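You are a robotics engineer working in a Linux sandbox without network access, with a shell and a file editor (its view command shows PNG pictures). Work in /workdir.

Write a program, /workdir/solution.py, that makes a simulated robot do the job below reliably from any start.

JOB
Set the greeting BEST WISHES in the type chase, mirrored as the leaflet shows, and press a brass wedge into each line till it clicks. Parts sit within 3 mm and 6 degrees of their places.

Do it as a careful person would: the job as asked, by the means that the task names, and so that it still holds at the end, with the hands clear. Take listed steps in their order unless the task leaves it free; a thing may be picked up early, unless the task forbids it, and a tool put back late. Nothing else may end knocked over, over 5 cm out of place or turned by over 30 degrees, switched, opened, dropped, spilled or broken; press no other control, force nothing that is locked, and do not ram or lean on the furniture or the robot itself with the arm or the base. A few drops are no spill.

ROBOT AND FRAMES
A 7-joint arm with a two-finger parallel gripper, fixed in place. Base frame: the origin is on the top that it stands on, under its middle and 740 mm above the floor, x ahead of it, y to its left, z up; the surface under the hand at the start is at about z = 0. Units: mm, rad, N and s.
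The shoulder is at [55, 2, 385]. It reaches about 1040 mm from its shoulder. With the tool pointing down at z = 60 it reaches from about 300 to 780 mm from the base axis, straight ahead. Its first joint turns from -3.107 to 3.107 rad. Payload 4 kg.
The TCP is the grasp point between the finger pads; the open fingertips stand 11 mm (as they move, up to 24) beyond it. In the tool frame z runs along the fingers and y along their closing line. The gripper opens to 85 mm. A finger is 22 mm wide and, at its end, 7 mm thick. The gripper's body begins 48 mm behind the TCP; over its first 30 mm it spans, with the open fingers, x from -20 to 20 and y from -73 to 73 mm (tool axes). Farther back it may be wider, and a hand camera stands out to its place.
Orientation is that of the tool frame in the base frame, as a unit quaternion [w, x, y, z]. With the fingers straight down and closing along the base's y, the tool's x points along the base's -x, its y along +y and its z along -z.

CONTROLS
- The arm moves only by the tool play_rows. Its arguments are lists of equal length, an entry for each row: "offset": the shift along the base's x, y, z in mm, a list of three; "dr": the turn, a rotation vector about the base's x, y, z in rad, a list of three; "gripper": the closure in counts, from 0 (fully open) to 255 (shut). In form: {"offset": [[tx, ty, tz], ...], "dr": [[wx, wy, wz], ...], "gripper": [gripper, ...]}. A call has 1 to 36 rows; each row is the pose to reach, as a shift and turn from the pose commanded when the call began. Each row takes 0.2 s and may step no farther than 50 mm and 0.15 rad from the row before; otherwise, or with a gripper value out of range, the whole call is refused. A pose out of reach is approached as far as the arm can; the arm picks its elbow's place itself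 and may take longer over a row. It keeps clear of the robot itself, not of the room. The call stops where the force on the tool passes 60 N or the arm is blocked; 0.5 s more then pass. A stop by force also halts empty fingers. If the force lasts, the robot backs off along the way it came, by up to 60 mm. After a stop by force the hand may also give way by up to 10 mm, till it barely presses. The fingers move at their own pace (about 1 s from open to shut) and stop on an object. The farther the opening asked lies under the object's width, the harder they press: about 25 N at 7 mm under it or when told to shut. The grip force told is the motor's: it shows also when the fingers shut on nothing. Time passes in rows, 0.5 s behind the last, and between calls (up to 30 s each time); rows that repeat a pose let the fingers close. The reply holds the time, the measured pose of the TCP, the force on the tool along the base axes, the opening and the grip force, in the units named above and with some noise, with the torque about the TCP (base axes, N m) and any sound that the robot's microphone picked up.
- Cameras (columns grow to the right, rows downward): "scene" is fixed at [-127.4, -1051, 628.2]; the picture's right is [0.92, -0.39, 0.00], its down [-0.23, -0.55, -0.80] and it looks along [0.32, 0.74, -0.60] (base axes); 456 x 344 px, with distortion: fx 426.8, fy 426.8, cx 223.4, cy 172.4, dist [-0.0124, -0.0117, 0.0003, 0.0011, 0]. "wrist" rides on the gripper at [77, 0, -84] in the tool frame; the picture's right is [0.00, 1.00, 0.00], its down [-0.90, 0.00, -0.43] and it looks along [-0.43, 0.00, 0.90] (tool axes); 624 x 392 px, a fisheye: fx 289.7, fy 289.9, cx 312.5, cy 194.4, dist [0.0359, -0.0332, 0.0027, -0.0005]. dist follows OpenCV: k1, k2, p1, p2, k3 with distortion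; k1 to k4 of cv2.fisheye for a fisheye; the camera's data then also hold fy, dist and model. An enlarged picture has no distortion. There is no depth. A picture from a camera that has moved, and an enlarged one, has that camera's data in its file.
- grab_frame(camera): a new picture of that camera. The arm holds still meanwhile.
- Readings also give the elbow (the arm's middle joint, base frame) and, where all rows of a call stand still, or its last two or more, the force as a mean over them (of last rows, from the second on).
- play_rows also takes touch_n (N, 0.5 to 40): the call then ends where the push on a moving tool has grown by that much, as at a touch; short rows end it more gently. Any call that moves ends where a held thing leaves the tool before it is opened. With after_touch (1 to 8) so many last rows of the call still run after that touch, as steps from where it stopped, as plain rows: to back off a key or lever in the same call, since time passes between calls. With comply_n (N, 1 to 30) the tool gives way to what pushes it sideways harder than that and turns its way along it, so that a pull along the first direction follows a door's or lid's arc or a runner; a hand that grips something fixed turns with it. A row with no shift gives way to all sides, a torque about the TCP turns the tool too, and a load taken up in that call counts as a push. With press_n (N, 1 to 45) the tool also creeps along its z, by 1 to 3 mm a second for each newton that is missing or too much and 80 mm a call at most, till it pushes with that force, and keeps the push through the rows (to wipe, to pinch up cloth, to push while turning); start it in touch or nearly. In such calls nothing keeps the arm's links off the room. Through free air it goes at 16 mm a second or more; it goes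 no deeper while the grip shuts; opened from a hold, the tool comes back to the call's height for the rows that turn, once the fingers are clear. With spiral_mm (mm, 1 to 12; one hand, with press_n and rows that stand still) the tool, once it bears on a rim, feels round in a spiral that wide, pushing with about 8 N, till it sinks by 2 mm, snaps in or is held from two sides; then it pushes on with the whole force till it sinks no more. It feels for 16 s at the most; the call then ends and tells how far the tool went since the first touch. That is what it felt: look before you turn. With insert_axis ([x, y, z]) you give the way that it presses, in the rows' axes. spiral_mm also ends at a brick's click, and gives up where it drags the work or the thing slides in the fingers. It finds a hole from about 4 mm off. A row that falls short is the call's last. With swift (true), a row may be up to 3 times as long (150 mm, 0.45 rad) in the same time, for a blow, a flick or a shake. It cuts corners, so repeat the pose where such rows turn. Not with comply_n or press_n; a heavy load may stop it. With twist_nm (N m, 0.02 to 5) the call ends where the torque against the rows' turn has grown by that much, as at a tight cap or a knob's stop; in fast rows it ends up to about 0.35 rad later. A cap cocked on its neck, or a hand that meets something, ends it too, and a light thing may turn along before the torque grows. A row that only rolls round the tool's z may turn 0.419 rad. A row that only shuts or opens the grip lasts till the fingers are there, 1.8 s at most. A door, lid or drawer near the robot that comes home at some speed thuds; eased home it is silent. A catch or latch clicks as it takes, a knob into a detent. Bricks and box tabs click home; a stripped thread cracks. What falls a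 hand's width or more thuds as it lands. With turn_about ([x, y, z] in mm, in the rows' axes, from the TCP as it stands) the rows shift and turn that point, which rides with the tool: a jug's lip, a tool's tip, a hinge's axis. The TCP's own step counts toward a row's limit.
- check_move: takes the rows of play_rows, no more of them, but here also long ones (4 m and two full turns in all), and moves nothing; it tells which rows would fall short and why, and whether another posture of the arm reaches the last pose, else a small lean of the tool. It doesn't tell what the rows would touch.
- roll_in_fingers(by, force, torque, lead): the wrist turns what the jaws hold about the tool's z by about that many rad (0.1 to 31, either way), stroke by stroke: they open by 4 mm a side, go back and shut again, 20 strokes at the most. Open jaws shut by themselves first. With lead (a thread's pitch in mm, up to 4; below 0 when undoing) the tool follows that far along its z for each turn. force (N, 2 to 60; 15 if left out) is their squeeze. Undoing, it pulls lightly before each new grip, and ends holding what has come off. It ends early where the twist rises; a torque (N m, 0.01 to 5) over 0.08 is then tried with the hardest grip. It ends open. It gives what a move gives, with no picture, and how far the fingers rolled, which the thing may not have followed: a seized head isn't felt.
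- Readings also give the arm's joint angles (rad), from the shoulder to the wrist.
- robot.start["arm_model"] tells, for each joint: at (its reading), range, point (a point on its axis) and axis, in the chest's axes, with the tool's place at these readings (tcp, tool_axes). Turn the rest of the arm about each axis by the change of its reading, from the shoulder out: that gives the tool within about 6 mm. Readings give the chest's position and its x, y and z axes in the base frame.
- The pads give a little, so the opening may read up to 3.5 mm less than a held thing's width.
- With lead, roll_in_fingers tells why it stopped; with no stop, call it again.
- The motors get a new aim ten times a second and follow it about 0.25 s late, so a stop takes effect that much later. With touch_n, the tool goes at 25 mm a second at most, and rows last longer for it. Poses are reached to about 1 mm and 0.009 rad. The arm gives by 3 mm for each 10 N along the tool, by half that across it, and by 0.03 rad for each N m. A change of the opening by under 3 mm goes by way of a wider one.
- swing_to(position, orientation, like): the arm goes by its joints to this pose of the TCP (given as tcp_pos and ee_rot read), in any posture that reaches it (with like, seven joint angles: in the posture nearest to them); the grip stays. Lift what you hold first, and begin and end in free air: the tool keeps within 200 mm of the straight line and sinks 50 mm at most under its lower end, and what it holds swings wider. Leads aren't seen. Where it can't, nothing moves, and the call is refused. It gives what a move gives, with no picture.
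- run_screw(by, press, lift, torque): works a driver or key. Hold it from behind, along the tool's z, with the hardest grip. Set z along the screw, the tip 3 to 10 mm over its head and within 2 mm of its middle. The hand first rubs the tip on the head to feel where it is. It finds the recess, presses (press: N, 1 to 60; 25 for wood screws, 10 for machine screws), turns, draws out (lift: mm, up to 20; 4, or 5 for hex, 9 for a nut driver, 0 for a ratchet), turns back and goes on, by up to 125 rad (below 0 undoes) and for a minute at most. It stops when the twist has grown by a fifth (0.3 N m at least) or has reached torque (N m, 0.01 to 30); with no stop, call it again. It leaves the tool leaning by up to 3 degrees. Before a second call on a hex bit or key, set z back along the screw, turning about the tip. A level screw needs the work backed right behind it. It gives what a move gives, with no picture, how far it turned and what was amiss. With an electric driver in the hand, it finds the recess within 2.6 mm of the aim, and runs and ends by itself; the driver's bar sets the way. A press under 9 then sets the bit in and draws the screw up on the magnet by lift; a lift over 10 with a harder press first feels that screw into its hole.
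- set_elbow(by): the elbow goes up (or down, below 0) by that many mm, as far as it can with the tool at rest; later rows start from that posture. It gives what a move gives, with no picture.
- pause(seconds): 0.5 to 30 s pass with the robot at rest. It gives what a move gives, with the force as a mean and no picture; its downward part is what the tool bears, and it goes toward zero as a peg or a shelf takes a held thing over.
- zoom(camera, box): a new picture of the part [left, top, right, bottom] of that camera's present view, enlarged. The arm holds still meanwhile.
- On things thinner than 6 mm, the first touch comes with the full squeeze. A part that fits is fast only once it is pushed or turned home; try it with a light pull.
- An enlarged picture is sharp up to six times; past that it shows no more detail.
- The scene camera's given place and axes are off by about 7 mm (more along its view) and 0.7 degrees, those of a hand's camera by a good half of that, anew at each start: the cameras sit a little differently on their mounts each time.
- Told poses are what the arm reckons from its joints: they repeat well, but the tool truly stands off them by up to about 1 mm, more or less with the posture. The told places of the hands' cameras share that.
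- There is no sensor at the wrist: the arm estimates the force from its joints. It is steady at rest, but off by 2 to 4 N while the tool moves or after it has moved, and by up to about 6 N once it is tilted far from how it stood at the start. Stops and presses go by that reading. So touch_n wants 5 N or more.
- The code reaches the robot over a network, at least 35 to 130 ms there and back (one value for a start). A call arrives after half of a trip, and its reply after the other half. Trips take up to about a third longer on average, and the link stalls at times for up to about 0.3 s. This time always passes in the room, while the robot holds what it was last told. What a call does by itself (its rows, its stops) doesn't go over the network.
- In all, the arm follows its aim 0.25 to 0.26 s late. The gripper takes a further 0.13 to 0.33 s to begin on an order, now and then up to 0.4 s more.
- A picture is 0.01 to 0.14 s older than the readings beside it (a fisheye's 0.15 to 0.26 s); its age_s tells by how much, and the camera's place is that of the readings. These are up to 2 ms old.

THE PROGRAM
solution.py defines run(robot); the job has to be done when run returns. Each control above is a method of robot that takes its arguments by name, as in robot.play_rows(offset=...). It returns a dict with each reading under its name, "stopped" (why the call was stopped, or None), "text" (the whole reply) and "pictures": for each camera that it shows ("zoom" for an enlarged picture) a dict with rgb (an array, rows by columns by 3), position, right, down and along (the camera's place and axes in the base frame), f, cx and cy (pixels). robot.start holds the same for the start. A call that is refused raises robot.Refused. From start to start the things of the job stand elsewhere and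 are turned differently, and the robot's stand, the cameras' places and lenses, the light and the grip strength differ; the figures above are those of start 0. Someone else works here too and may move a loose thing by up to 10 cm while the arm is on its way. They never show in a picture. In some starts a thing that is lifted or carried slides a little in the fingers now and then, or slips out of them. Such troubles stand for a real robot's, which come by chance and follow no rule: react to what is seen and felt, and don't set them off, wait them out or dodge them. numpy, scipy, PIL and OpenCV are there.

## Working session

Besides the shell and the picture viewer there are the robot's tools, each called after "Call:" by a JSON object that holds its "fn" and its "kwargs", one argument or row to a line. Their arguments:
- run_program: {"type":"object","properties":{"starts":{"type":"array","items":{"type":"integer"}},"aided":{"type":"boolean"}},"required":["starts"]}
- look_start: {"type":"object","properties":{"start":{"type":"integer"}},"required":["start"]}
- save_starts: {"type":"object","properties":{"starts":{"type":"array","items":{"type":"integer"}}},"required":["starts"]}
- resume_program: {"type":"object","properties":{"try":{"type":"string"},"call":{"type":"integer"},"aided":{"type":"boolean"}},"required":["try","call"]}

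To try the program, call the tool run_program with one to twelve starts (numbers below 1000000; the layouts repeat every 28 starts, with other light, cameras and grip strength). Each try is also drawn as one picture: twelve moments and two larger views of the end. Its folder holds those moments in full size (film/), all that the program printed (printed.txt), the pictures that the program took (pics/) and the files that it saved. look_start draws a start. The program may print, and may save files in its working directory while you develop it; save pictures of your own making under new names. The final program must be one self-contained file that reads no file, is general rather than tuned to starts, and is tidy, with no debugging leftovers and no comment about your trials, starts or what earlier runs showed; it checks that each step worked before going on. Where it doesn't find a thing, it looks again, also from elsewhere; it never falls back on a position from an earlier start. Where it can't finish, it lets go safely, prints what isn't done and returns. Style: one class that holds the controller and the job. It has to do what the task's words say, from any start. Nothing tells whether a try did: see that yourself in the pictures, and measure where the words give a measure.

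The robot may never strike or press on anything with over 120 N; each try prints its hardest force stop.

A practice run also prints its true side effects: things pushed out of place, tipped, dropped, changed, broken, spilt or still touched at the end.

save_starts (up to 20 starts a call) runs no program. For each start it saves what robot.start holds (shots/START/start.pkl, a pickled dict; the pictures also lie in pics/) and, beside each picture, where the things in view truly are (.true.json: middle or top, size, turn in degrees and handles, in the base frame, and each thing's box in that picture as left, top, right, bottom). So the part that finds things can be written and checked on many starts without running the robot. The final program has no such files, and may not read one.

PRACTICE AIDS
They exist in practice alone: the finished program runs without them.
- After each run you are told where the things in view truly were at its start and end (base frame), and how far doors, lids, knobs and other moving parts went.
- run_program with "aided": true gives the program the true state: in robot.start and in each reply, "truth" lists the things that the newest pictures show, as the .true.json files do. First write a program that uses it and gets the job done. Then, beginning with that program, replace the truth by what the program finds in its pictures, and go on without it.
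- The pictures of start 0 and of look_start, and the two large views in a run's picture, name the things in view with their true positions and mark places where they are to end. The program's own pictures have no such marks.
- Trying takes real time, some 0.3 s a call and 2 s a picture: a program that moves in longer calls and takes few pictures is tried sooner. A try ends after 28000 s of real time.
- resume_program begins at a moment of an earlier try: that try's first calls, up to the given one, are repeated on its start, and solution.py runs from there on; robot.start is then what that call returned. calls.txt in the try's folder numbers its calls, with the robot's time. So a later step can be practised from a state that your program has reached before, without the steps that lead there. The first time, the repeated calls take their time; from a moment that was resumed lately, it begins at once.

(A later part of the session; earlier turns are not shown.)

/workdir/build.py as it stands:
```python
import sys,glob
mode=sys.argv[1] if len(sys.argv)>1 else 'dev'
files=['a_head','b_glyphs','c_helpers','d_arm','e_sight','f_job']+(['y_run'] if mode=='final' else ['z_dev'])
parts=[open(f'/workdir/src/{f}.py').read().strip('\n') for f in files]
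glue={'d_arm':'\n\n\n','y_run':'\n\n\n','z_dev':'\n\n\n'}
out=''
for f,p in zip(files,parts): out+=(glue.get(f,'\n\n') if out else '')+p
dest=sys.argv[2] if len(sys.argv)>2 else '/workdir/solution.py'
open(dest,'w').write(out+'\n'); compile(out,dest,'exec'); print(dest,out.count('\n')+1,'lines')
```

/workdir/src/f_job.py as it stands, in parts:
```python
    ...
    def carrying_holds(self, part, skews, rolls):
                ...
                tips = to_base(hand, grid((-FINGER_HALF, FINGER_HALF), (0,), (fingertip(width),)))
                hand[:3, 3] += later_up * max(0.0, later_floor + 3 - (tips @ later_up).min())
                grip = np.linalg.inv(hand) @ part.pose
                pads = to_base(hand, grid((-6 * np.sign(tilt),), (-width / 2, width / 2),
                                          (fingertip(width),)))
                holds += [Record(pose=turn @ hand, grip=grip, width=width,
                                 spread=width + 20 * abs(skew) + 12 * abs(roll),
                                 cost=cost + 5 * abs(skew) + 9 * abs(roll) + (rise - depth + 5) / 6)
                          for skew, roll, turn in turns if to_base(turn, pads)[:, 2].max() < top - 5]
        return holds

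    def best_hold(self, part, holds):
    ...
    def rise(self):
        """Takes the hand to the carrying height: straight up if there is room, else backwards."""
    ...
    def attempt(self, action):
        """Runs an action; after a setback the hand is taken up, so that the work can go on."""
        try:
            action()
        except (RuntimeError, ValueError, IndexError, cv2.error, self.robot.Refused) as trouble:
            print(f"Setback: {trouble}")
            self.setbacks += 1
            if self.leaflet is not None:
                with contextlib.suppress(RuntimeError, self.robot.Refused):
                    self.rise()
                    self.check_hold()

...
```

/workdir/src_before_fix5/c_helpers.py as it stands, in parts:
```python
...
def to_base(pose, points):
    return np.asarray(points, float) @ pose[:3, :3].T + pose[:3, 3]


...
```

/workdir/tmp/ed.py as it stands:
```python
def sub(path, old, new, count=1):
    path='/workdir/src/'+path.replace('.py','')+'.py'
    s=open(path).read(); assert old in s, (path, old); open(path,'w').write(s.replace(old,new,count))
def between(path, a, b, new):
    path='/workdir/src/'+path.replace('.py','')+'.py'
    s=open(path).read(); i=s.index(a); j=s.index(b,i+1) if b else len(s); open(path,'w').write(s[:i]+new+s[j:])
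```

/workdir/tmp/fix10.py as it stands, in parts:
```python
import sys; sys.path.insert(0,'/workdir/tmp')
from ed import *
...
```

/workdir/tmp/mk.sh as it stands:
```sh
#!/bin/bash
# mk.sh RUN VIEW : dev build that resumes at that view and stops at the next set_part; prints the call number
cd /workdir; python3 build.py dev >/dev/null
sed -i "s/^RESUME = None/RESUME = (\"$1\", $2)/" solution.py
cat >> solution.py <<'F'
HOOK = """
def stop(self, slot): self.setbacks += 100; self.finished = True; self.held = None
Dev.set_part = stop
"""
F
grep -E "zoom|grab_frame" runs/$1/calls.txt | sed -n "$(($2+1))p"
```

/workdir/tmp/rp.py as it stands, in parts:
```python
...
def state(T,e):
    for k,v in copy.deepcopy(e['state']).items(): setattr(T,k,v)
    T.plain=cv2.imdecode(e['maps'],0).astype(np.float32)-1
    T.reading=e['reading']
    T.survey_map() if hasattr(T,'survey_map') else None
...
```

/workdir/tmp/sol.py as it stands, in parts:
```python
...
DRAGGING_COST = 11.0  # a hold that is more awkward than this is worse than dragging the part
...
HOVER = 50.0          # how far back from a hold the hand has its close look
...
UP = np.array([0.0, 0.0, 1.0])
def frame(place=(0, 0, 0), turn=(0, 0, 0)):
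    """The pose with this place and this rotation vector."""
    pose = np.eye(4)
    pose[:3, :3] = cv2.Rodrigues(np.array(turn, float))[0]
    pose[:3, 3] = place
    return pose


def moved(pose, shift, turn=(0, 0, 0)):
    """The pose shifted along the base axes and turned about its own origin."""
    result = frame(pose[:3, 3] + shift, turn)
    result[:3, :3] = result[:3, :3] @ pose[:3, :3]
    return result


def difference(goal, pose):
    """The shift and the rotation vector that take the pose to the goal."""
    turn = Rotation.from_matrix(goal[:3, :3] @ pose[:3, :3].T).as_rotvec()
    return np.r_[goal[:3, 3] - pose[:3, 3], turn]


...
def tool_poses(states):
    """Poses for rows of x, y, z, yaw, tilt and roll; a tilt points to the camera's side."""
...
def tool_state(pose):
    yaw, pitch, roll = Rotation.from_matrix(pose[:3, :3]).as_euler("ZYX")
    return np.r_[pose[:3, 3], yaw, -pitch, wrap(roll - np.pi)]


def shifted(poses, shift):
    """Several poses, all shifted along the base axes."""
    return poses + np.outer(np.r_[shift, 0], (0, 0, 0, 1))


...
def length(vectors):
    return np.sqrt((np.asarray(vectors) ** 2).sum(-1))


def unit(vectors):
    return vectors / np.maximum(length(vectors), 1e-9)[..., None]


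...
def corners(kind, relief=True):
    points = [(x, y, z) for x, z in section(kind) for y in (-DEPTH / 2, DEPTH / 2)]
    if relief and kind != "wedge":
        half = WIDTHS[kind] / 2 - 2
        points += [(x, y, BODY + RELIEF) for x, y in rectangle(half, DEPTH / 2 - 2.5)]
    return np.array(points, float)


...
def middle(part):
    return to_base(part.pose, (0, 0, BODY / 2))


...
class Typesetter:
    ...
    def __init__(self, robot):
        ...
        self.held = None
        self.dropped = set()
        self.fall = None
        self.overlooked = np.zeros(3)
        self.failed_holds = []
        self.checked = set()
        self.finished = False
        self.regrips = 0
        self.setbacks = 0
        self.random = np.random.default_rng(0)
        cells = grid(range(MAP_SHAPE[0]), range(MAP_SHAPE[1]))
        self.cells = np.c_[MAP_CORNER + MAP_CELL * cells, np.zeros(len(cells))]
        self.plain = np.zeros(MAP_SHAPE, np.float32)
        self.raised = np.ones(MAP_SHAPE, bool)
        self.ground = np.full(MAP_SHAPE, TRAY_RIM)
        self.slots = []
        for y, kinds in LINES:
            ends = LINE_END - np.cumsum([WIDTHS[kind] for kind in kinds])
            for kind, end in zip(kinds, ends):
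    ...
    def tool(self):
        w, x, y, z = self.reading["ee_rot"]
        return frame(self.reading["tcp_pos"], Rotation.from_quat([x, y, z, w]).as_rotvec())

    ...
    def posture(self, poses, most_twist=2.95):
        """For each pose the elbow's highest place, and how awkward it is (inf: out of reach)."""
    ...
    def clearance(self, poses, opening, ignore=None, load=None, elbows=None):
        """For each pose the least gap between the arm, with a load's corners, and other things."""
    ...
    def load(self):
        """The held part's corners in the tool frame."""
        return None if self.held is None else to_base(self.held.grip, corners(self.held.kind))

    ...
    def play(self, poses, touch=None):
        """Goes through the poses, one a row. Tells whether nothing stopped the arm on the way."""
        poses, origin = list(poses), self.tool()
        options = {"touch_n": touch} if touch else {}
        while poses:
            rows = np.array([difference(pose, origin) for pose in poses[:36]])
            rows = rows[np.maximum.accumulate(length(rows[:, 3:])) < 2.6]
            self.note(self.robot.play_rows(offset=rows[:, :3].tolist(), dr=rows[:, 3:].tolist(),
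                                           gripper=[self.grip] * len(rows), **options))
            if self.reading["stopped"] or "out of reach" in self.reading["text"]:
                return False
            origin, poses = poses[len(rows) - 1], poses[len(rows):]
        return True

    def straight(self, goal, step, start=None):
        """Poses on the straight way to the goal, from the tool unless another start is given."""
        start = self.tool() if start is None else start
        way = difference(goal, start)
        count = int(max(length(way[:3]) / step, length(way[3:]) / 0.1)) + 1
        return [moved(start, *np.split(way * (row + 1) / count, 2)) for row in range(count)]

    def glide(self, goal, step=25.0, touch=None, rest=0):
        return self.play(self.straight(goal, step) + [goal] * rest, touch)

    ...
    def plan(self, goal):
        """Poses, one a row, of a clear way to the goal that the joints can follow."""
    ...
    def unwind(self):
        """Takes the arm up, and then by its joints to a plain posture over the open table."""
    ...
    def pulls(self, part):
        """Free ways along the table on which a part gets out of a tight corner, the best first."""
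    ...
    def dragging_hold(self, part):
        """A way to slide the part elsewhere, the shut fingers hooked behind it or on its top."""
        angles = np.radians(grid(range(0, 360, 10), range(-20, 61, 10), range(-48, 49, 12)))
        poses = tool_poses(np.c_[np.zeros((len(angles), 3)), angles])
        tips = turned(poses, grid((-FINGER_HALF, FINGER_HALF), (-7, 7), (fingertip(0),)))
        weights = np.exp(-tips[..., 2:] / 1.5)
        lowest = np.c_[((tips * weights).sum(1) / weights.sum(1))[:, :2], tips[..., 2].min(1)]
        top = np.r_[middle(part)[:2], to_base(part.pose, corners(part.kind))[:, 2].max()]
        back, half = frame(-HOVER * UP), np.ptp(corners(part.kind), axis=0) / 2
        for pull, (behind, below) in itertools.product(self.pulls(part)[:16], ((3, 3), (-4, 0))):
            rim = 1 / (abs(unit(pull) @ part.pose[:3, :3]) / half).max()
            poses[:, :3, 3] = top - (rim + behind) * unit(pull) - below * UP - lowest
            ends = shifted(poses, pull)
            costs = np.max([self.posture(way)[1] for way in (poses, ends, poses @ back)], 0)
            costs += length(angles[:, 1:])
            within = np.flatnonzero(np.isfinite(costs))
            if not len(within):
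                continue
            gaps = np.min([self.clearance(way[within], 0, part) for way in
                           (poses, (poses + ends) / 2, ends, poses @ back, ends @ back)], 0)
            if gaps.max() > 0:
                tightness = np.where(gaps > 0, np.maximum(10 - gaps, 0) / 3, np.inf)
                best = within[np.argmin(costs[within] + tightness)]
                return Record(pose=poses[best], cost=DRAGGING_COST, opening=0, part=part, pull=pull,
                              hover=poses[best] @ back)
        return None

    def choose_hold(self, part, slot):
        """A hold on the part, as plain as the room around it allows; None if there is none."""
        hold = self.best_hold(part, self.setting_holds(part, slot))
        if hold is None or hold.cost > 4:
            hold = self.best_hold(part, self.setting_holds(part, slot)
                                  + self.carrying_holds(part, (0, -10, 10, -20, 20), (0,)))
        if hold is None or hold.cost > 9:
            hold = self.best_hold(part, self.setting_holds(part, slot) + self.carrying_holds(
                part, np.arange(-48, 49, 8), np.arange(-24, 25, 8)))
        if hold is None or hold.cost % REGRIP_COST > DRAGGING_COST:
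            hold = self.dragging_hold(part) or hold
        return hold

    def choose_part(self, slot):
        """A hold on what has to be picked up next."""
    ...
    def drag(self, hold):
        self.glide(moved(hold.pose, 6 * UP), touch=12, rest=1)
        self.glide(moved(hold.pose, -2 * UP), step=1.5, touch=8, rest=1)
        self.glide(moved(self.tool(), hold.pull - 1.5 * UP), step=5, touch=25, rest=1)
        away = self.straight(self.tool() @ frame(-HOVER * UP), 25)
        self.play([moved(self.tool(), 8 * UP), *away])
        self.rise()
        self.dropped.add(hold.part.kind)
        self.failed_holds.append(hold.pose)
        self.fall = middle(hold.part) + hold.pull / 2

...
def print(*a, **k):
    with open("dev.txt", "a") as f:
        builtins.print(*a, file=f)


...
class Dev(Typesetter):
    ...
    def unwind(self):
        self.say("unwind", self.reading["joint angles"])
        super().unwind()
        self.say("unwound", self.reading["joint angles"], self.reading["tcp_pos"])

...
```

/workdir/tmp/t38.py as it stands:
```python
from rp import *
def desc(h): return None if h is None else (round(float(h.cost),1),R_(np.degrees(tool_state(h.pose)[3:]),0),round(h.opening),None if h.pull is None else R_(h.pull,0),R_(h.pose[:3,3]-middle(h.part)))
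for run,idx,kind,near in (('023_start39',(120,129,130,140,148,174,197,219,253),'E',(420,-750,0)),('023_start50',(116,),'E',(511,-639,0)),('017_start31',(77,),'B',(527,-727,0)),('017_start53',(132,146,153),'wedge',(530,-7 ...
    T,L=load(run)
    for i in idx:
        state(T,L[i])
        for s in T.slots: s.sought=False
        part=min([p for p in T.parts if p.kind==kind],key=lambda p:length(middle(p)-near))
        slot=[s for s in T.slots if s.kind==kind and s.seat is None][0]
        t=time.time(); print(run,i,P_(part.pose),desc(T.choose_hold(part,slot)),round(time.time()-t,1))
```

```bash
cd /workdir && cut -c1-190 runs/026_start39/dev.txt; tmp/mk.sh 017_start53 132
```

```text
Setback: the E is not where it was
[554s #8] drag E [417.3, -747.1, 8.7] yaw -57.4 tilt 90.0 pull [-100.0, 0.0, 0.0] tool [-80.0, 30.0, 36.0]
[578s #17] pick E [335.7, -764.2, 8.8] yaw -7.1 tilt 89.9 score 0.92 cost 26.9 open 48 tool [-106.0, 30.0, -0.0]
[585s #17] put_down E
[585s #18]   hold True [1.6, 0.3, -1.8] [0.0, -3.2, 0.0] w 24.1
[592s #20]   ! stopped in row 2: touch None F [-0.3, 1.4, 2.7] at [126.9, -554.1, 29.5] w 24.1  ['step', 'put_down', 'put_down', 'glide']
[604s #21] pick E [128.2, -551.8, 8.5] yaw -144.0 tilt 90.1 score 0.74 cost 6.1 open 40 tool [-135.0, -30.0, 0.0]
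[610s #21] put_down E
[632s #25] pick E [120.7, -539.4, -0.2] yaw 119.6 tilt 0.1 score 0.76 cost 0.4 open 40 tool [120.0, -0.0, -0.0]
Not done: the E in line 2 is not in its place
Not done: the S in line 2 is not in its place
Not done: the wedge in line 2 is not in its place
[638s #25] END setbacks 101 open 3 cpu 12
397 505.8 s zoom
```

Call:
{"fn": "resume_program", "kwargs": {
  "try": "017_start53",
  "call": 397
}}

```text
start 53: the program ran to its end; ended at 624 s after 49 calls; force stops 0; side effects: none; picture: runs/027_start53/film.png
truly, at the start (base frame, mm): type chase middle [307.0, -451.0, 10.0], turned -82.0 degrees; flower block middle [346.0, -208.0, 16.0], turned 31.0 degrees; letter b block middle [342.0, -669.0, 16.0], turned 120.0 degrees; letter e block middle [155.0, -421.0, 12.0], turned -17.0 degrees; letter s block middle [451.0, -433.0, 12.0], turned 109.0 degrees; letter t block middle [347.0, -81.0, 12.0], turned 167.0 degrees; flower block middle [108.0, -722.0, 12.0], turned -82.0 degrees; letter w block middle [541.0, -203.0, 12.0], turned -58.0 degrees; letter i block middle [410.0, -413.0, 12.0], turned -165.0 degrees; letter s block middle [262.0, -687.0, 16.0], turned 102.0 degrees; letter h block middle [580.0, -140.0, 12.0], turned -58.0 degrees; letter e block middle [142.0, -780.0, 12.0], turned -125.0 degrees; letter s block middle [133.0, -312.0, 12.0], turned -87.0 degrees; brass wedge middle [390.0, -256.0, 15.0], turned -44.0 degrees; brass wedge middle [536.0, -706.0, 11.0], turned 68.0 degrees; cream type tray middle [318.0, -243.0, 6.0], turned -90.0 degrees
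truly, at the end (base frame, mm): type chase middle [307.0, -451.0, 10.0], turned -82.0 degrees; flower block middle [336.0, -501.0, 22.0], turned -82.0 degrees; letter b block middle [334.0, -482.0, 22.0], turned -82.0 degrees; letter e block middle [331.0, -464.0, 22.0], turned -82.0 degrees; letter s block middle [328.0, -447.0, 22.0], turned -82.0 degrees; letter t block middle [326.0, -429.0, 22.0], turned -82.0 degrees; flower block middle [323.0, -409.0, 22.0], turned -82.0 degrees; letter w block middle [291.0, -503.0, 22.0], turned -82.0 degrees; letter i block middle [288.0, -483.0, 22.0], turned 98.0 degrees; letter s block middle [279.0, -413.0, 22.0], turned -82.0 degrees; letter h block middle [284.0, -450.0, 22.0], turned -82.0 degrees; letter e block middle [281.0, -430.0, 22.0], turned -82.0 degrees; letter s block middle [286.0, -469.0, 22.0], turned -82.0 degrees; brass wedge middle [321.0, -391.0, 21.0], turned -82.0 degrees; brass wedge middle [536.0, -706.0, 11.0], turned 68.0 degrees; cream type tray middle [318.0, -243.0, 6.0], turned -90.0 degrees
END setbacks 46 open 1
```

```bash
cd /workdir && cut -c1-190 runs/027_start53/dev.txt | uniq -c | head -30
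```

```text
     46 Setback: row 1 steps farther than a row can; nothing moved
      1 Not done: the wedge in line 2 is not in its place
      1 [624s #1] END setbacks 46 open 1 cpu 109
```

```bash
cd /workdir && python3 build.py dev tmp/sol.py && tail -n 5 runs/027_start53/calls.txt; sed -n 395,402p runs/027_start53/calls.txt; grep -n "def tool_state" -A14 src/c_helpers.py;  grep -n "def tool_poses" -A14 src/c_helpers.py; cd tmp; cat > t39.py <<'E'
from rp import *
T,L=load('017_start53'); state(T,L[132])
st=pickle.load(open('/workdir/runs/027_start53/start.pkl','rb'))
print({k:st[k] for k in ('tcp_pos','ee_rot','joint angles','grip_width') if k in st}); print({k:T.reading[k] for k in ('tcp_pos','ee_rot','joint angles','grip_width')})
T.reading=st
slot=[s for s in T.slots if s.seat is None][0]
h=T.choose_part(slot); P=T.plan(h.hover)
print(R_(tool_state(T.tool()),3),R_(tool_state(h.hover),3))
prev=T.tool()
for p in P: d=difference(p,prev); print(R_(length(d[:3])),R_(length(d[3:]),3)); prev=p
E
python3 t39.py
```

```text
tmp/sol.py 2181 lines
396 505.6 s play_rows
397 505.8 s zoom
398 621.9 s play_rows
399 624.1 s play_rows
400 624.2 s zoom
395 503.6 s set_elbow
396 505.6 s play_rows
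397 505.8 s zoom
398 621.9 s play_rows
399 624.1 s play_rows
400 624.2 s zoom
53:def tool_state(pose):
54-    yaw, pitch, roll = Rotation.from_matrix(pose[:3, :3]).as_euler("ZYX")
55-    return np.r_[pose[:3, 3], yaw, -pitch, wrap(roll - np.pi)]
56-
57-
58-def shifted(poses, shift):
59-    """Several poses, all shifted along the base axes."""
60-    return poses + np.outer(np.r_[shift, 0], (0, 0, 0, 1))
61-
62-
63-def turned(poses, vectors):
64-    """For each of the poses, the vectors that are given in its axes."""
65-    return vectors @ poses[:, :3, :3].transpose(0, 2, 1)
66-
67-
43:def tool_poses(states):
44-    """Poses for rows of x, y, z, yaw, tilt and roll; a tilt points to the camera's side."""
45-    states = np.atleast_2d(states)
46-    poses = np.tile(np.eye(4), (len(states), 1, 1))
47-    angles = states[:, 3:] * (1, -1, 1) + (0, 0, np.pi)
48-    poses[:, :3, :3] = Rotation.from_euler("ZYX", angles).as_matrix()
49-    poses[:, :3, 3] = states[:, :3]
50-    return poses
51-
52-
53-def tool_state(pose):
54-    yaw, pitch, roll = Rotation.from_matrix(pose[:3, :3]).as_euler("ZYX")
55-    return np.r_[pose[:3, 3], yaw, -pitch, wrap(roll - np.pi)]
56-
57-
{'tcp_pos': [507.8, -683.7, 85.1], 'ee_rot': [0.08, -0.494, 0.809, -0.308], 'joint angles': [-1.283, 1.293, -0.564, 1.031, 0.794, 0.337, -1.454], 'grip_width': 0.0}
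{'tcp_pos': [507.7, -683.9, 85.1], 'ee_rot': [0.08, -0.494, 0.809, -0.308], 'joint angles': [-1.285, 1.293, -0.565, 1.031, 0.794, 0.337, -1.454], 'grip_width': 0.0}
[507.8, -683.7, 85.1, -2.102, 0.176, 0.627] [495.355, -680.932, 73.714, -1.92, 0.175, 0.838]
6.9 0.151
6.9 0.151
0.0 0.0
6.3 0.0
0.0 0.0
0.0 0.0
```

```bash
cd /workdir && cat > tmp/fix11.py <<'E'
import sys; sys.path.insert(0,'/workdir/tmp')
from ed import *
sub('d_arm','''        """Goes through the poses, one a row. Tells whether nothing stopped the arm on the way."""
        poses, origin = list(poses), self.tool()
''','''        """Goes through the poses row by row. Tells whether nothing stopped the arm on the way."""
        origin = self.tool()
        poses = [pose for start, goal in zip([origin, *poses], poses)
                 for pose in self.straight(goal, 48, start)]
''')
sub('d_arm','length(way[3:]) / 0.1)) + 1','length(way[3:]) / 0.145)) + 1')
sub('d_arm','''        self.setbacks = 0
''','''        self.setbacks = 0
        self.streak = 0
''')
sub('f_job','''        """Runs an action; after a setback the hand is taken up, so that the work can go on."""
        try:
            action()
''','''        """Runs an action. A setback takes the hand up; several in a row bring a fresh posture."""
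        try:
            action()
            self.streak = 0
''')
sub('f_job','''            self.setbacks += 1
            if self.leaflet is not None:
                with contextlib.suppress(RuntimeError, self.robot.Refused):
                    self.rise()
''','''            self.setbacks += 1
            self.streak += 1
            if self.leaflet is not None:
                with contextlib.suppress(RuntimeError, self.robot.Refused):
                    self.rise()
                    if self.streak % 4 == 0:
                        self.unwind()
''')
sub('f_job','''                          for skew, roll, turn in turns if to_base(turn, pads)[:, 2].max() < top - 5]
''','''                          for skew, roll, turn in turns
                          if to_base(turn, pads)[:, 2].max() < top - 5]
''')
E
python3 tmp/fix11.py; awk 'length>100' src/[a-fy]*.py; grep -n "def difference" -A8 src/c_helpers.py; grep -n "def moved" -A8 src/c_helpers.py; tmp/mk.sh 017_start53 132
```

```text
24:def difference(goal, pose):
25-    """The shift and the rotation vector that take the pose to the goal."""
26-    turn = Rotation.from_matrix(goal[:3, :3] @ pose[:3, :3].T).as_rotvec()
27-    return np.r_[goal[:3, 3] - pose[:3, 3], turn]
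28-
29-
30-def upright(pose):
31-    """The pose put level on the table."""
32-    return frame(pose[:3, 3] * (1, 1, 0), heading(pose[:3, 0]) * UP)
17:def moved(pose, shift, turn=(0, 0, 0)):
18-    """The pose shifted along the base axes and turned about its own origin."""
19-    result = frame(pose[:3, 3] + shift, turn)
20-    result[:3, :3] = result[:3, :3] @ pose[:3, :3]
21-    return result
22-
23-
24-def difference(goal, pose):
25-    """The shift and the rotation vector that take the pose to the goal."""
397 505.8 s zoom
```

Call:
{"fn": "resume_program", "kwargs": {
  "try": "017_start53",
  "call": 397
}}

```text
start 53: the program ran to its end; ended at 602 s after 55 calls; force stops 0; side effects: gt quoin1 is still touched; picture: runs/028_start53/film.png
truly, at the start (base frame, mm): type chase middle [307.0, -451.0, 10.0], turned -82.0 degrees; flower block middle [346.0, -208.0, 16.0], turned 31.0 degrees; letter b block middle [342.0, -669.0, 16.0], turned 120.0 degrees; letter e block middle [155.0, -421.0, 12.0], turned -17.0 degrees; letter s block middle [451.0, -433.0, 12.0], turned 109.0 degrees; letter t block middle [347.0, -81.0, 12.0], turned 167.0 degrees; flower block middle [108.0, -722.0, 12.0], turned -82.0 degrees; letter w block middle [541.0, -203.0, 12.0], turned -58.0 degrees; letter i block middle [410.0, -413.0, 12.0], turned -165.0 degrees; letter s block middle [262.0, -687.0, 16.0], turned 102.0 degrees; letter h block middle [580.0, -140.0, 12.0], turned -58.0 degrees; letter e block middle [142.0, -780.0, 12.0], turned -125.0 degrees; letter s block middle [133.0, -312.0, 12.0], turned -87.0 degrees; brass wedge middle [390.0, -256.0, 15.0], turned -44.0 degrees; brass wedge middle [536.0, -706.0, 11.0], turned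 68.0 degrees; cream type tray middle [318.0, -243.0, 6.0], turned -90.0 degrees
truly, at the end (base frame, mm): type chase middle [307.0, -451.0, 10.0], turned -82.0 degrees; flower block middle [336.0, -501.0, 22.0], turned -82.0 degrees; letter b block middle [334.0, -482.0, 22.0], turned -82.0 degrees; letter e block middle [331.0, -464.0, 22.0], turned -82.0 degrees; letter s block middle [328.0, -447.0, 22.0], turned -82.0 degrees; letter t block middle [326.0, -429.0, 22.0], turned -82.0 degrees; letter w block middle [291.0, -503.0, 22.0], turned -82.0 degrees; letter i block middle [288.0, -483.0, 22.0], turned 98.0 degrees; letter h block middle [284.0, -450.0, 22.0], turned -82.0 degrees; letter s block middle [286.0, -469.0, 22.0], turned -82.0 degrees; brass wedge middle [200.0, -539.0, 56.0], turned 29.0 degrees; letter r block middle [298.0, -638.0, 16.0], turned -82.0 degrees; cream type tray middle [328.0, -680.0, 6.0], turned -90.0 degrees; cream type tray middle [318.0, -243.0, 6.0], turned -90.0 degrees; letter a block middle [288.0, -201.0, 16.0], turned -92.0 degrees; large purple petal layer middle [234.0, -904.0, 12.0], turned -50.0 degrees
END setbacks 100 open 1
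```

```bash
cd /workdir && cut -c1-190 runs/028_start53/dev.txt | uniq -c | head -30;  tmp/mk.sh 017_start31 77
```

```text
      1 [515s #1] drag wedge [537.4, -707.0, -0.1] yaw 68.7 tilt 0.5 pull [-40.0, -69.3, 0.0] tool [-110.0, 10.0, 48.0]
      1 [545s #9] pick wedge [497.5, -776.6, -0.1] yaw 69.3 tilt 0.0 score 0.78 cost 6.3 open 33 tool [-31.0, 60.0, -0.0]
      1 [551s #9] put_down wedge
      1 [555s #10] unwind [-1.34, 1.492, -0.206, 0.771, -1.401, 0.532, 2.03]
      1 [577s #10] unwound [-1.295, 0.298, 0.04, 1.602, -0.009, 1.241, 0.007] [162.8, -409.0, 375.7]
      1 [596s #13] pick wedge [200.4, -538.8, -0.2] yaw -150.5 tilt 0.1 score 0.87 cost 0.2 open 40 tool [-150.0, 0.0, 0.0]
      1 Not done: the wedge in line 2 is not in its place
      1 [602s #13] END setbacks 100 open 1 cpu 11
111 90.4 s zoom
```

Call:
{"fn": "resume_program", "kwargs": {
  "try": "017_start31",
  "call": 111
}}

```text
start 31: the program ran to its end; ended at 213 s after 76 calls; force stops 0; side effects: gt sort01 is still touched; picture: runs/029_start31/film.png
truly, at the start (base frame, mm): type chase middle [305.0, -484.0, 10.0], turned 177.0 degrees; flower block middle [333.0, -377.0, 12.0], turned 45.0 degrees; letter b block middle [526.0, -727.0, 12.0], turned -84.0 degrees; letter e block middle [540.0, -237.0, 12.0], turned -113.0 degrees; letter s block middle [123.0, -574.0, 12.0], turned 94.0 degrees; letter t block middle [337.0, -248.0, 16.0], turned 124.0 degrees; flower block middle [385.0, -382.0, 12.0], turned 133.0 degrees; letter w block middle [451.0, -123.0, 12.0], turned 133.0 degrees; letter i block middle [128.0, -410.0, 12.0], turned 146.0 degrees; letter s block middle [377.0, -603.0, 16.0], turned 11.0 degrees; letter h block middle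 [417.0, -224.0, 16.0], turned -166.0 degrees; letter e block middle [89.0, -514.0, 12.0], turned 166.0 degrees; letter s block middle [443.0, -443.0, 12.0], turned 134.0 degrees; brass wedge middle [311.0, -101.0, 11.0], turned 90.0 degrees; brass wedge middle [349.0, -680.0, 15.0], turned -57.0 degrees; letter r block middle [298.0, -638.0, 16.0], turned -82.0 degrees
truly, at the end (base frame, mm): type chase middle [305.0, -484.0, 10.0], turned 177.0 degrees; flower block middle [333.0, -377.0, 12.0], turned 45.0 degrees; letter b block middle [159.0, -479.0, 57.0], turned -105.0 degrees; letter e block middle [540.0, -237.0, 12.0], turned -113.0 degrees; letter s block middle [123.0, -574.0, 12.0], turned 94.0 degrees; letter t block middle [337.0, -248.0, 16.0], turned 124.0 degrees; flower block middle [249.0, -503.0, 22.0], turned 177.0 degrees; letter w block middle [451.0, -123.0, 12.0], turned 133.0 degrees; letter i block middle [128.0, -410.0, 12.0], turned 146.0 degrees; letter s block middle [377.0, -603.0, 16.0], turned 11.0 degrees; letter h block middle [417.0, -224.0, 16.0], turned -166.0 degrees; letter e block middle [89.0, -514.0, 12.0], turned 166.0 degrees; letter s block middle [443.0, -443.0, 12.0], turned 134.0 degrees; brass wedge middle [349.0, -680.0, 15.0], turned -57.0 degrees; letter r block middle [298.0, -638.0, 16.0], turned -82.0 degrees; cream type tray middle [328.0, -680.0, 6.0], turned -90.0 degrees
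END setbacks 100 open 13
```

```bash
cd /workdir && cut -c1-190 runs/029_start31/dev.txt | grep -v "Not done" | uniq -c | head -30
python3 build.py dev
```

```text
      1 [102s #1] drag B [527.2, -727.6, -0.2] yaw -84.4 tilt 0.2 pull [-50.0, -86.6, 0.0] tool [-120.0, 10.0, 48.0]
      1 [130s #9] drag B [525.7, -747.3, 9.6] yaw 83.4 tilt 90.5 pull [-42.4, -42.4, 0.0] tool [-120.0, 10.0, 48.0]
      1 [154s #17] pick B [498.1, -778.2, 9.4] yaw -172.1 tilt 89.9 score 0.87 cost 28.1 open 51 tool [-71.0, 40.0, -0.0]
      1 [161s #17]   askew: opening 30.8 -> 30.8
      1 [161s #17] put_down B
      1 [161s #18]   hold False [0.0, 0.0, 0.0] [0.0, 0.0, 0.0] w 30.8
      1 [167s #20]   hold False [0.0, 0.0, 0.0] [0.0, 0.0, 0.0] w 30.8
      1 [184s #22] pick B [167.1, -472.4, 9.3] yaw 145.0 tilt 89.9 score 0.72 cost 5.8 open 40 tool [-136.0, -30.0, -1.0]
      1 [190s #22] put_down B
      1 [207s #26] pick B [159.0, -479.6, -0.2] yaw -104.8 tilt 0.1 score 0.78 cost 0.2 open 40 tool [-105.0, -0.0, 0.0]
      1 [213s #26] END setbacks 100 open 13 cpu 16
/workdir/solution.py 2189 lines
```

```bash
cd /workdir && cat > tmp/fix12.py <<'E'
import sys; sys.path.insert(0,'/workdir/tmp')
from ed import *
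between('f_job','''        top = np.r_[middle(part)[:2], to_base(part.pose, corners(part.kind))[:, 2].max()]
''','''    def choose_hold(self, part, slot):''','''        heights = to_base(part.pose, corners(part.kind))[:, 2]
        top, half = np.r_[middle(part)[:2], heights.max()], np.ptp(corners(part.kind), axis=0) / 2
        contacts = ((4, np.ptp(heights) / 2), (3, 4), (-4, 0))
        for pull, (behind, depth) in itertools.product(self.pulls(part)[:16], contacts):
            rim = 1 / (abs(unit(pull) @ part.pose[:3, :3]) / half).max()
            poses[:, :3, 3] = top - (rim + behind) * unit(pull) - depth * UP - lowest
            ends, hovers = shifted(poses, pull), shifted(poses, (depth + 5) * UP) @ back
            costs = np.max([self.posture(way)[1] for way in (poses, ends, hovers)], 0)
            costs += length(angles[:, 1:])
            within = np.flatnonzero(np.isfinite(costs))
            if not len(within):
                continue
            gaps = np.min([self.clearance(way[within], 0, part) for way in
                           (poses, (poses + ends) / 2, ends, hovers, ends @ back)], 0)
            if gaps.max() > 0:
                tightness = np.where(gaps > 0, np.maximum(10 - gaps, 0) / 3, np.inf)
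                best = within[np.argmin(costs[within] + tightness)]
                return Record(pose=poses[best], hover=hovers[best], cost=DRAGGING_COST, opening=0,
                              part=part, pull=pull)
        return None

''')
sub('f_job','''        poses = tool_poses(np.c_[np.zeros((len(angles), 3)), angles])
''','''        poses, back = tool_poses(np.c_[np.zeros((len(angles), 3)), angles]), frame(-HOVER * UP)
''')
sub('f_job','''        self.glide(moved(hold.pose, 6 * UP), touch=12, rest=1)
''','''        self.glide(hold.hover @ frame(HOVER * UP), touch=12, rest=1)
''')
E
python3 tmp/fix12.py; awk 'length>100' src/[a-fy]*.py; python3 build.py dev tmp/sol.py; (cd tmp; python3 t38.py); tmp/mk.sh 017_start31 77
```

```text
tmp/sol.py 2190 lines
023_start39 120 [432.6, -717.7, -0.1] yaw 43.4 tilt 0.1 (11.0, [-90.0, 10.0, 48.0], 0, [-97.0, -26.0, 0.0], [-7.5, -4.0, 35.5]) 11.6
023_start39 129 [416.8, -746.2, 8.6] yaw -142.7 tilt 90.1 (11.0, [-70.0, 40.0, 36.0], 0, [-97.0, -26.0, 0.0], [6.6, 7.9, 25.2]) 1.7
023_start39 130 [420.2, -747.8, 8.6] yaw -177.9 tilt 90.0 (11.0, [-70.0, 30.0, 24.0], 0, [-100.0, 0.0, 0.0], [14.0, 1.3, 27.1]) 1.7
023_start39 140 [426.6, -752.9, 8.7] yaw -176.0 tilt 90.2 (11.0, [-80.0, 30.0, 36.0], 0, [-100.0, 0.0, 0.0], [9.8, 0.7, 26.0]) 1.5
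023_start39 148 [405.0, -751.3, 8.6] yaw -178.1 tilt 90.0 (11.0, [-70.0, 30.0, 24.0], 0, [-80.0, 0.0, 0.0], [14.0, 1.3, 27.1]) 1.5
023_start39 174 [404.7, -777.7, 8.6] yaw -43.9 tilt 90.0 (11.0, [-90.0, 30.0, 24.0], 0, [-97.0, 26.0, 0.0], [14.7, -2.2, 27.1]) 0.7
023_start39 197 [392.2, -790.6, 8.6] yaw 129.2 tilt 90.0 (10.6, [-28.0, 50.0, -0.0], 57, None, [-16.0, 8.4, 19.8]) 0.1
023_start39 219 [374.2, -786.7, 8.5] yaw -142.5 tilt 89.8 (10.6, [-27.0, 50.0, -0.0], 57, None, [-15.9, 8.3, 19.9]) 0.2
023_start39 253 [362.3, -788.1, 8.7] yaw 41.5 tilt 90.0 (10.6, [-29.0, 50.0, -0.0], 57, None, [-15.7, 8.8, 19.9]) 0.2
023_start50 116 [510.2, -637.7, -0.1] yaw 136.5 tilt 0.2 (7.3, [-63.0, 10.0, -0.0], 47, None, [-1.1, 2.4, 18.8]) 0.1
017_start31 77 [525.9, -728.1, -0.1] yaw -84.6 tilt 0.2 (11.0, [-110.0, 10.0, 48.0], 0, [-40.0, -69.0, 0.0], [-7.0, 12.0, 31.5]) 2.6
017_start53 132 [537.6, -707.1, -0.2] yaw 68.2 tilt 0.2 (11.0, [-110.0, 10.0, 48.0], 0, [-40.0, -69.0, 0.0], [-8.8, 8.9, 22.9]) 2.1
017_start53 146 [524.6, -704.9, 6.9] yaw 155.1 tilt 90.0 (11.0, [-100.0, 20.0, 36.0], 0, [-30.0, -52.0, 0.0], [-1.5, 12.0, 26.0]) 1.0
017_start53 153 [486.0, -771.3, 6.9] yaw 11.4 tilt 90.2 (28.4, [-82.0, 40.0, 0.0], 51, None, [-1.4, 9.6, 21.5]) 0.3
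111 90.4 s zoom
```

Call:
{"fn": "resume_program", "kwargs": {
  "try": "017_start31",
  "call": 111
}}

```text
start 31: the program ran to its end; ended at 180 s after 56 calls; force stops 0; side effects: gt sort01 is still touched; picture: runs/030_start31/film.png
truly, at the start (base frame, mm): type chase middle [305.0, -484.0, 10.0], turned 177.0 degrees; flower block middle [333.0, -377.0, 12.0], turned 45.0 degrees; letter b block middle [526.0, -727.0, 12.0], turned -84.0 degrees; letter e block middle [540.0, -237.0, 12.0], turned -113.0 degrees; letter s block middle [123.0, -574.0, 12.0], turned 94.0 degrees; letter t block middle [337.0, -248.0, 16.0], turned 124.0 degrees; flower block middle [385.0, -382.0, 12.0], turned 133.0 degrees; letter w block middle [451.0, -123.0, 12.0], turned 133.0 degrees; letter i block middle [128.0, -410.0, 12.0], turned 146.0 degrees; letter s block middle [377.0, -603.0, 16.0], turned 11.0 degrees; letter h block middle [417.0, -224.0, 16.0], turned -166.0 degrees; letter e block middle [89.0, -514.0, 12.0], turned 166.0 degrees; letter s block middle [443.0, -443.0, 12.0], turned 134.0 degrees; brass wedge middle [311.0, -101.0, 11.0], turned 90.0 degrees; brass wedge middle [349.0, -680.0, 15.0], turned -57.0 degrees; letter r block middle [298.0, -638.0, 16.0], turned -82.0 degrees
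truly, at the end (base frame, mm): type chase middle [305.0, -484.0, 10.0], turned 177.0 degrees; flower block middle [333.0, -377.0, 12.0], turned 45.0 degrees; letter b block middle [160.0, -480.0, 57.0], turned -106.0 degrees; letter e block middle [540.0, -237.0, 12.0], turned -113.0 degrees; letter s block middle [123.0, -574.0, 12.0], turned 94.0 degrees; letter t block middle [337.0, -248.0, 16.0], turned 124.0 degrees; flower block middle [249.0, -503.0, 22.0], turned 177.0 degrees; letter w block middle [451.0, -123.0, 12.0], turned 133.0 degrees; letter i block middle [128.0, -410.0, 12.0], turned 146.0 degrees; letter s block middle [377.0, -603.0, 16.0], turned 11.0 degrees; letter h block middle [417.0, -224.0, 16.0], turned -166.0 degrees; letter e block middle [89.0, -514.0, 12.0], turned 166.0 degrees; letter s block middle [443.0, -443.0, 12.0], turned 134.0 degrees; brass wedge middle [349.0, -680.0, 15.0], turned -57.0 degrees; letter r block middle [298.0, -638.0, 16.0], turned -82.0 degrees; cream type tray middle [328.0, -680.0, 6.0], turned -90.0 degrees
END setbacks 100 open 13
```

```bash
cd /workdir && cut -c1-190 runs/030_start31/dev.txt | grep -v "Not done" | uniq -c | head -30; tmp/mk.sh 023_start39 120
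```

```text
      1 [103s #1] drag B [527.0, -727.6, -0.2] yaw -84.4 tilt 0.2 pull [-50.0, -86.6, 0.0] tool [-120.0, 10.0, 48.0]
      1 [128s #10] pick B [505.8, -751.8, 9.5] yaw 143.8 tilt 90.1 score 0.85 cost 30.2 open 47 tool [-92.0, 30.0, 9.0]
      1 [134s #10] put_down B
      1 [134s #11]   hold True [4.4, 0.1, -2.8] [-0.1, 1.7, 0.2] w 24.2
      1 [142s #13]   ! stopped in row 2: touch None F [0.4, 1.5, 0.2] at [156.5, -471.0, 30.1] w 24.2  ['step', 'put_down', 'put_down', 'glide']
      1 [151s #14] pick B [156.5, -470.0, 9.3] yaw 115.2 tilt 90.2 score 0.74 cost 5.7 open 40 tool [-75.0, -30.0, -0.0]
      1 [157s #14] put_down B
      1 [174s #18] pick B [159.3, -480.3, -0.1] yaw -105.1 tilt 0.1 score 0.8 cost 0.3 open 40 tool [-105.0, -0.0, 0.0]
      1 [180s #18] END setbacks 100 open 13 cpu 11
378 498.8 s zoom
```

Call:
{"fn": "resume_program", "kwargs": {
  "try": "023_start39",
  "call": 378
}}

```text
start 39: the program ran to its end; ended at 578 s after 38 calls; force stops 0; side effects: gt sort14 is still touched; picture: runs/031_start39/film.png
truly, at the start (base frame, mm): type chase middle [227.0, -466.0, 10.0], turned -82.0 degrees; flower block middle [225.0, -177.0, 16.0], turned 29.0 degrees; letter b block middle [109.0, -752.0, 16.0], turned 31.0 degrees; letter e block middle [79.0, -440.0, 12.0], turned 129.0 degrees; letter s block middle [241.0, -663.0, 16.0], turned 138.0 degrees; letter t block middle [345.0, -187.0, 12.0], turned -140.0 degrees; flower block middle [124.0, -479.0, 12.0], turned -50.0 degrees; letter w block middle [225.0, -312.0, 16.0], turned 117.0 degrees; letter i block middle [26.0, -674.0, 16.0], turned 13.0 degrees; letter s block middle [-5.0, -478.0, 12.0], turned 18.0 degrees; letter h block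 middle [251.0, -92.0, 12.0], turned 141.0 degrees; letter e block middle [432.0, -717.0, 12.0], turned 43.0 degrees; letter s block middle [121.0, -431.0, 12.0], turned 17.0 degrees; brass wedge middle [142.0, -242.0, 15.0], turned -118.0 degrees; brass wedge middle [-37.0, -424.0, 11.0], turned 153.0 degrees; letter r block middle [100.0, -666.0, 16.0], turned -78.0 degrees
truly, at the end (base frame, mm): type chase middle [227.0, -466.0, 10.0], turned -82.0 degrees; flower block middle [245.0, -425.0, 22.0], turned 98.0 degrees; letter b block middle [255.0, -498.0, 22.0], turned -82.0 degrees; letter e block middle [252.0, -480.0, 22.0], turned -82.0 degrees; letter s block middle [241.0, -663.0, 16.0], turned 138.0 degrees; letter t block middle [248.0, -445.0, 22.0], turned -82.0 degrees; flower block middle [257.0, -517.0, 22.0], turned -82.0 degrees; letter w block middle [212.0, -519.0, 22.0], turned -82.0 degrees; letter i block middle [209.0, -498.0, 22.0], turned 98.0 degrees; letter s block middle [208.0, -484.0, 22.0], turned -82.0 degrees; letter h block middle [205.0, -465.0, 22.0], turned -82.0 degrees; letter e block middle [122.0, -559.0, 58.0], turned 45.0 degrees; letter s block middle [250.0, -463.0, 22.0], turned -82.0 degrees; brass wedge middle [142.0, -242.0, 15.0], turned -118.0 degrees; brass wedge middle [242.0, -407.0, 21.0], turned 98.0 degrees; letter r block middle [100.0, -666.0, 16.0], turned -78.0 degrees
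END setbacks 100 open 3
```

```bash
cd /workdir && cut -c1-190 runs/031_start39/dev.txt | grep -v "Not done" | uniq -c | head -30
```

```text
      1 [526s #1] drag E [433.1, -717.0, -0.2] yaw 42.7 tilt 0.2 pull [-96.6, -25.9, 0.0] tool [-90.0, 10.0, 48.0]
      1 [551s #8] pick E [388.3, -727.1, -0.1] yaw 39.0 tilt 0.1 score 0.78 cost 9.5 open 37 tool [-57.0, 19.0, 17.0]
      1 [557s #8] put_down E
      1 [563s #11]   ! stopped in row 3: touch None F [1.6, 0.3, 1.9] at [116.6, -554.3, 36.0] w 17.8  ['step', 'put_down', 'put_down', 'glide']
      1 [572s #12] pick E [121.1, -559.5, -0.1] yaw 44.9 tilt 0.1 score 0.78 cost 0.2 open 40 tool [45.0, -0.0, -0.0]
      1 [578s #12] END setbacks 100 open 3 cpu 29
```

```bash
cd /workdir && python3 build.py final tmp/final.py && python3 tmp/unused.py; python3 build.py dev; cp -r src src_1930
```

```text
tmp/final.py 2008 lines
unused method __init__
long __init__ 56
long identify 32
long carrying_holds 35
long set_part 33
unused fn run
/workdir/solution.py 2190 lines
```

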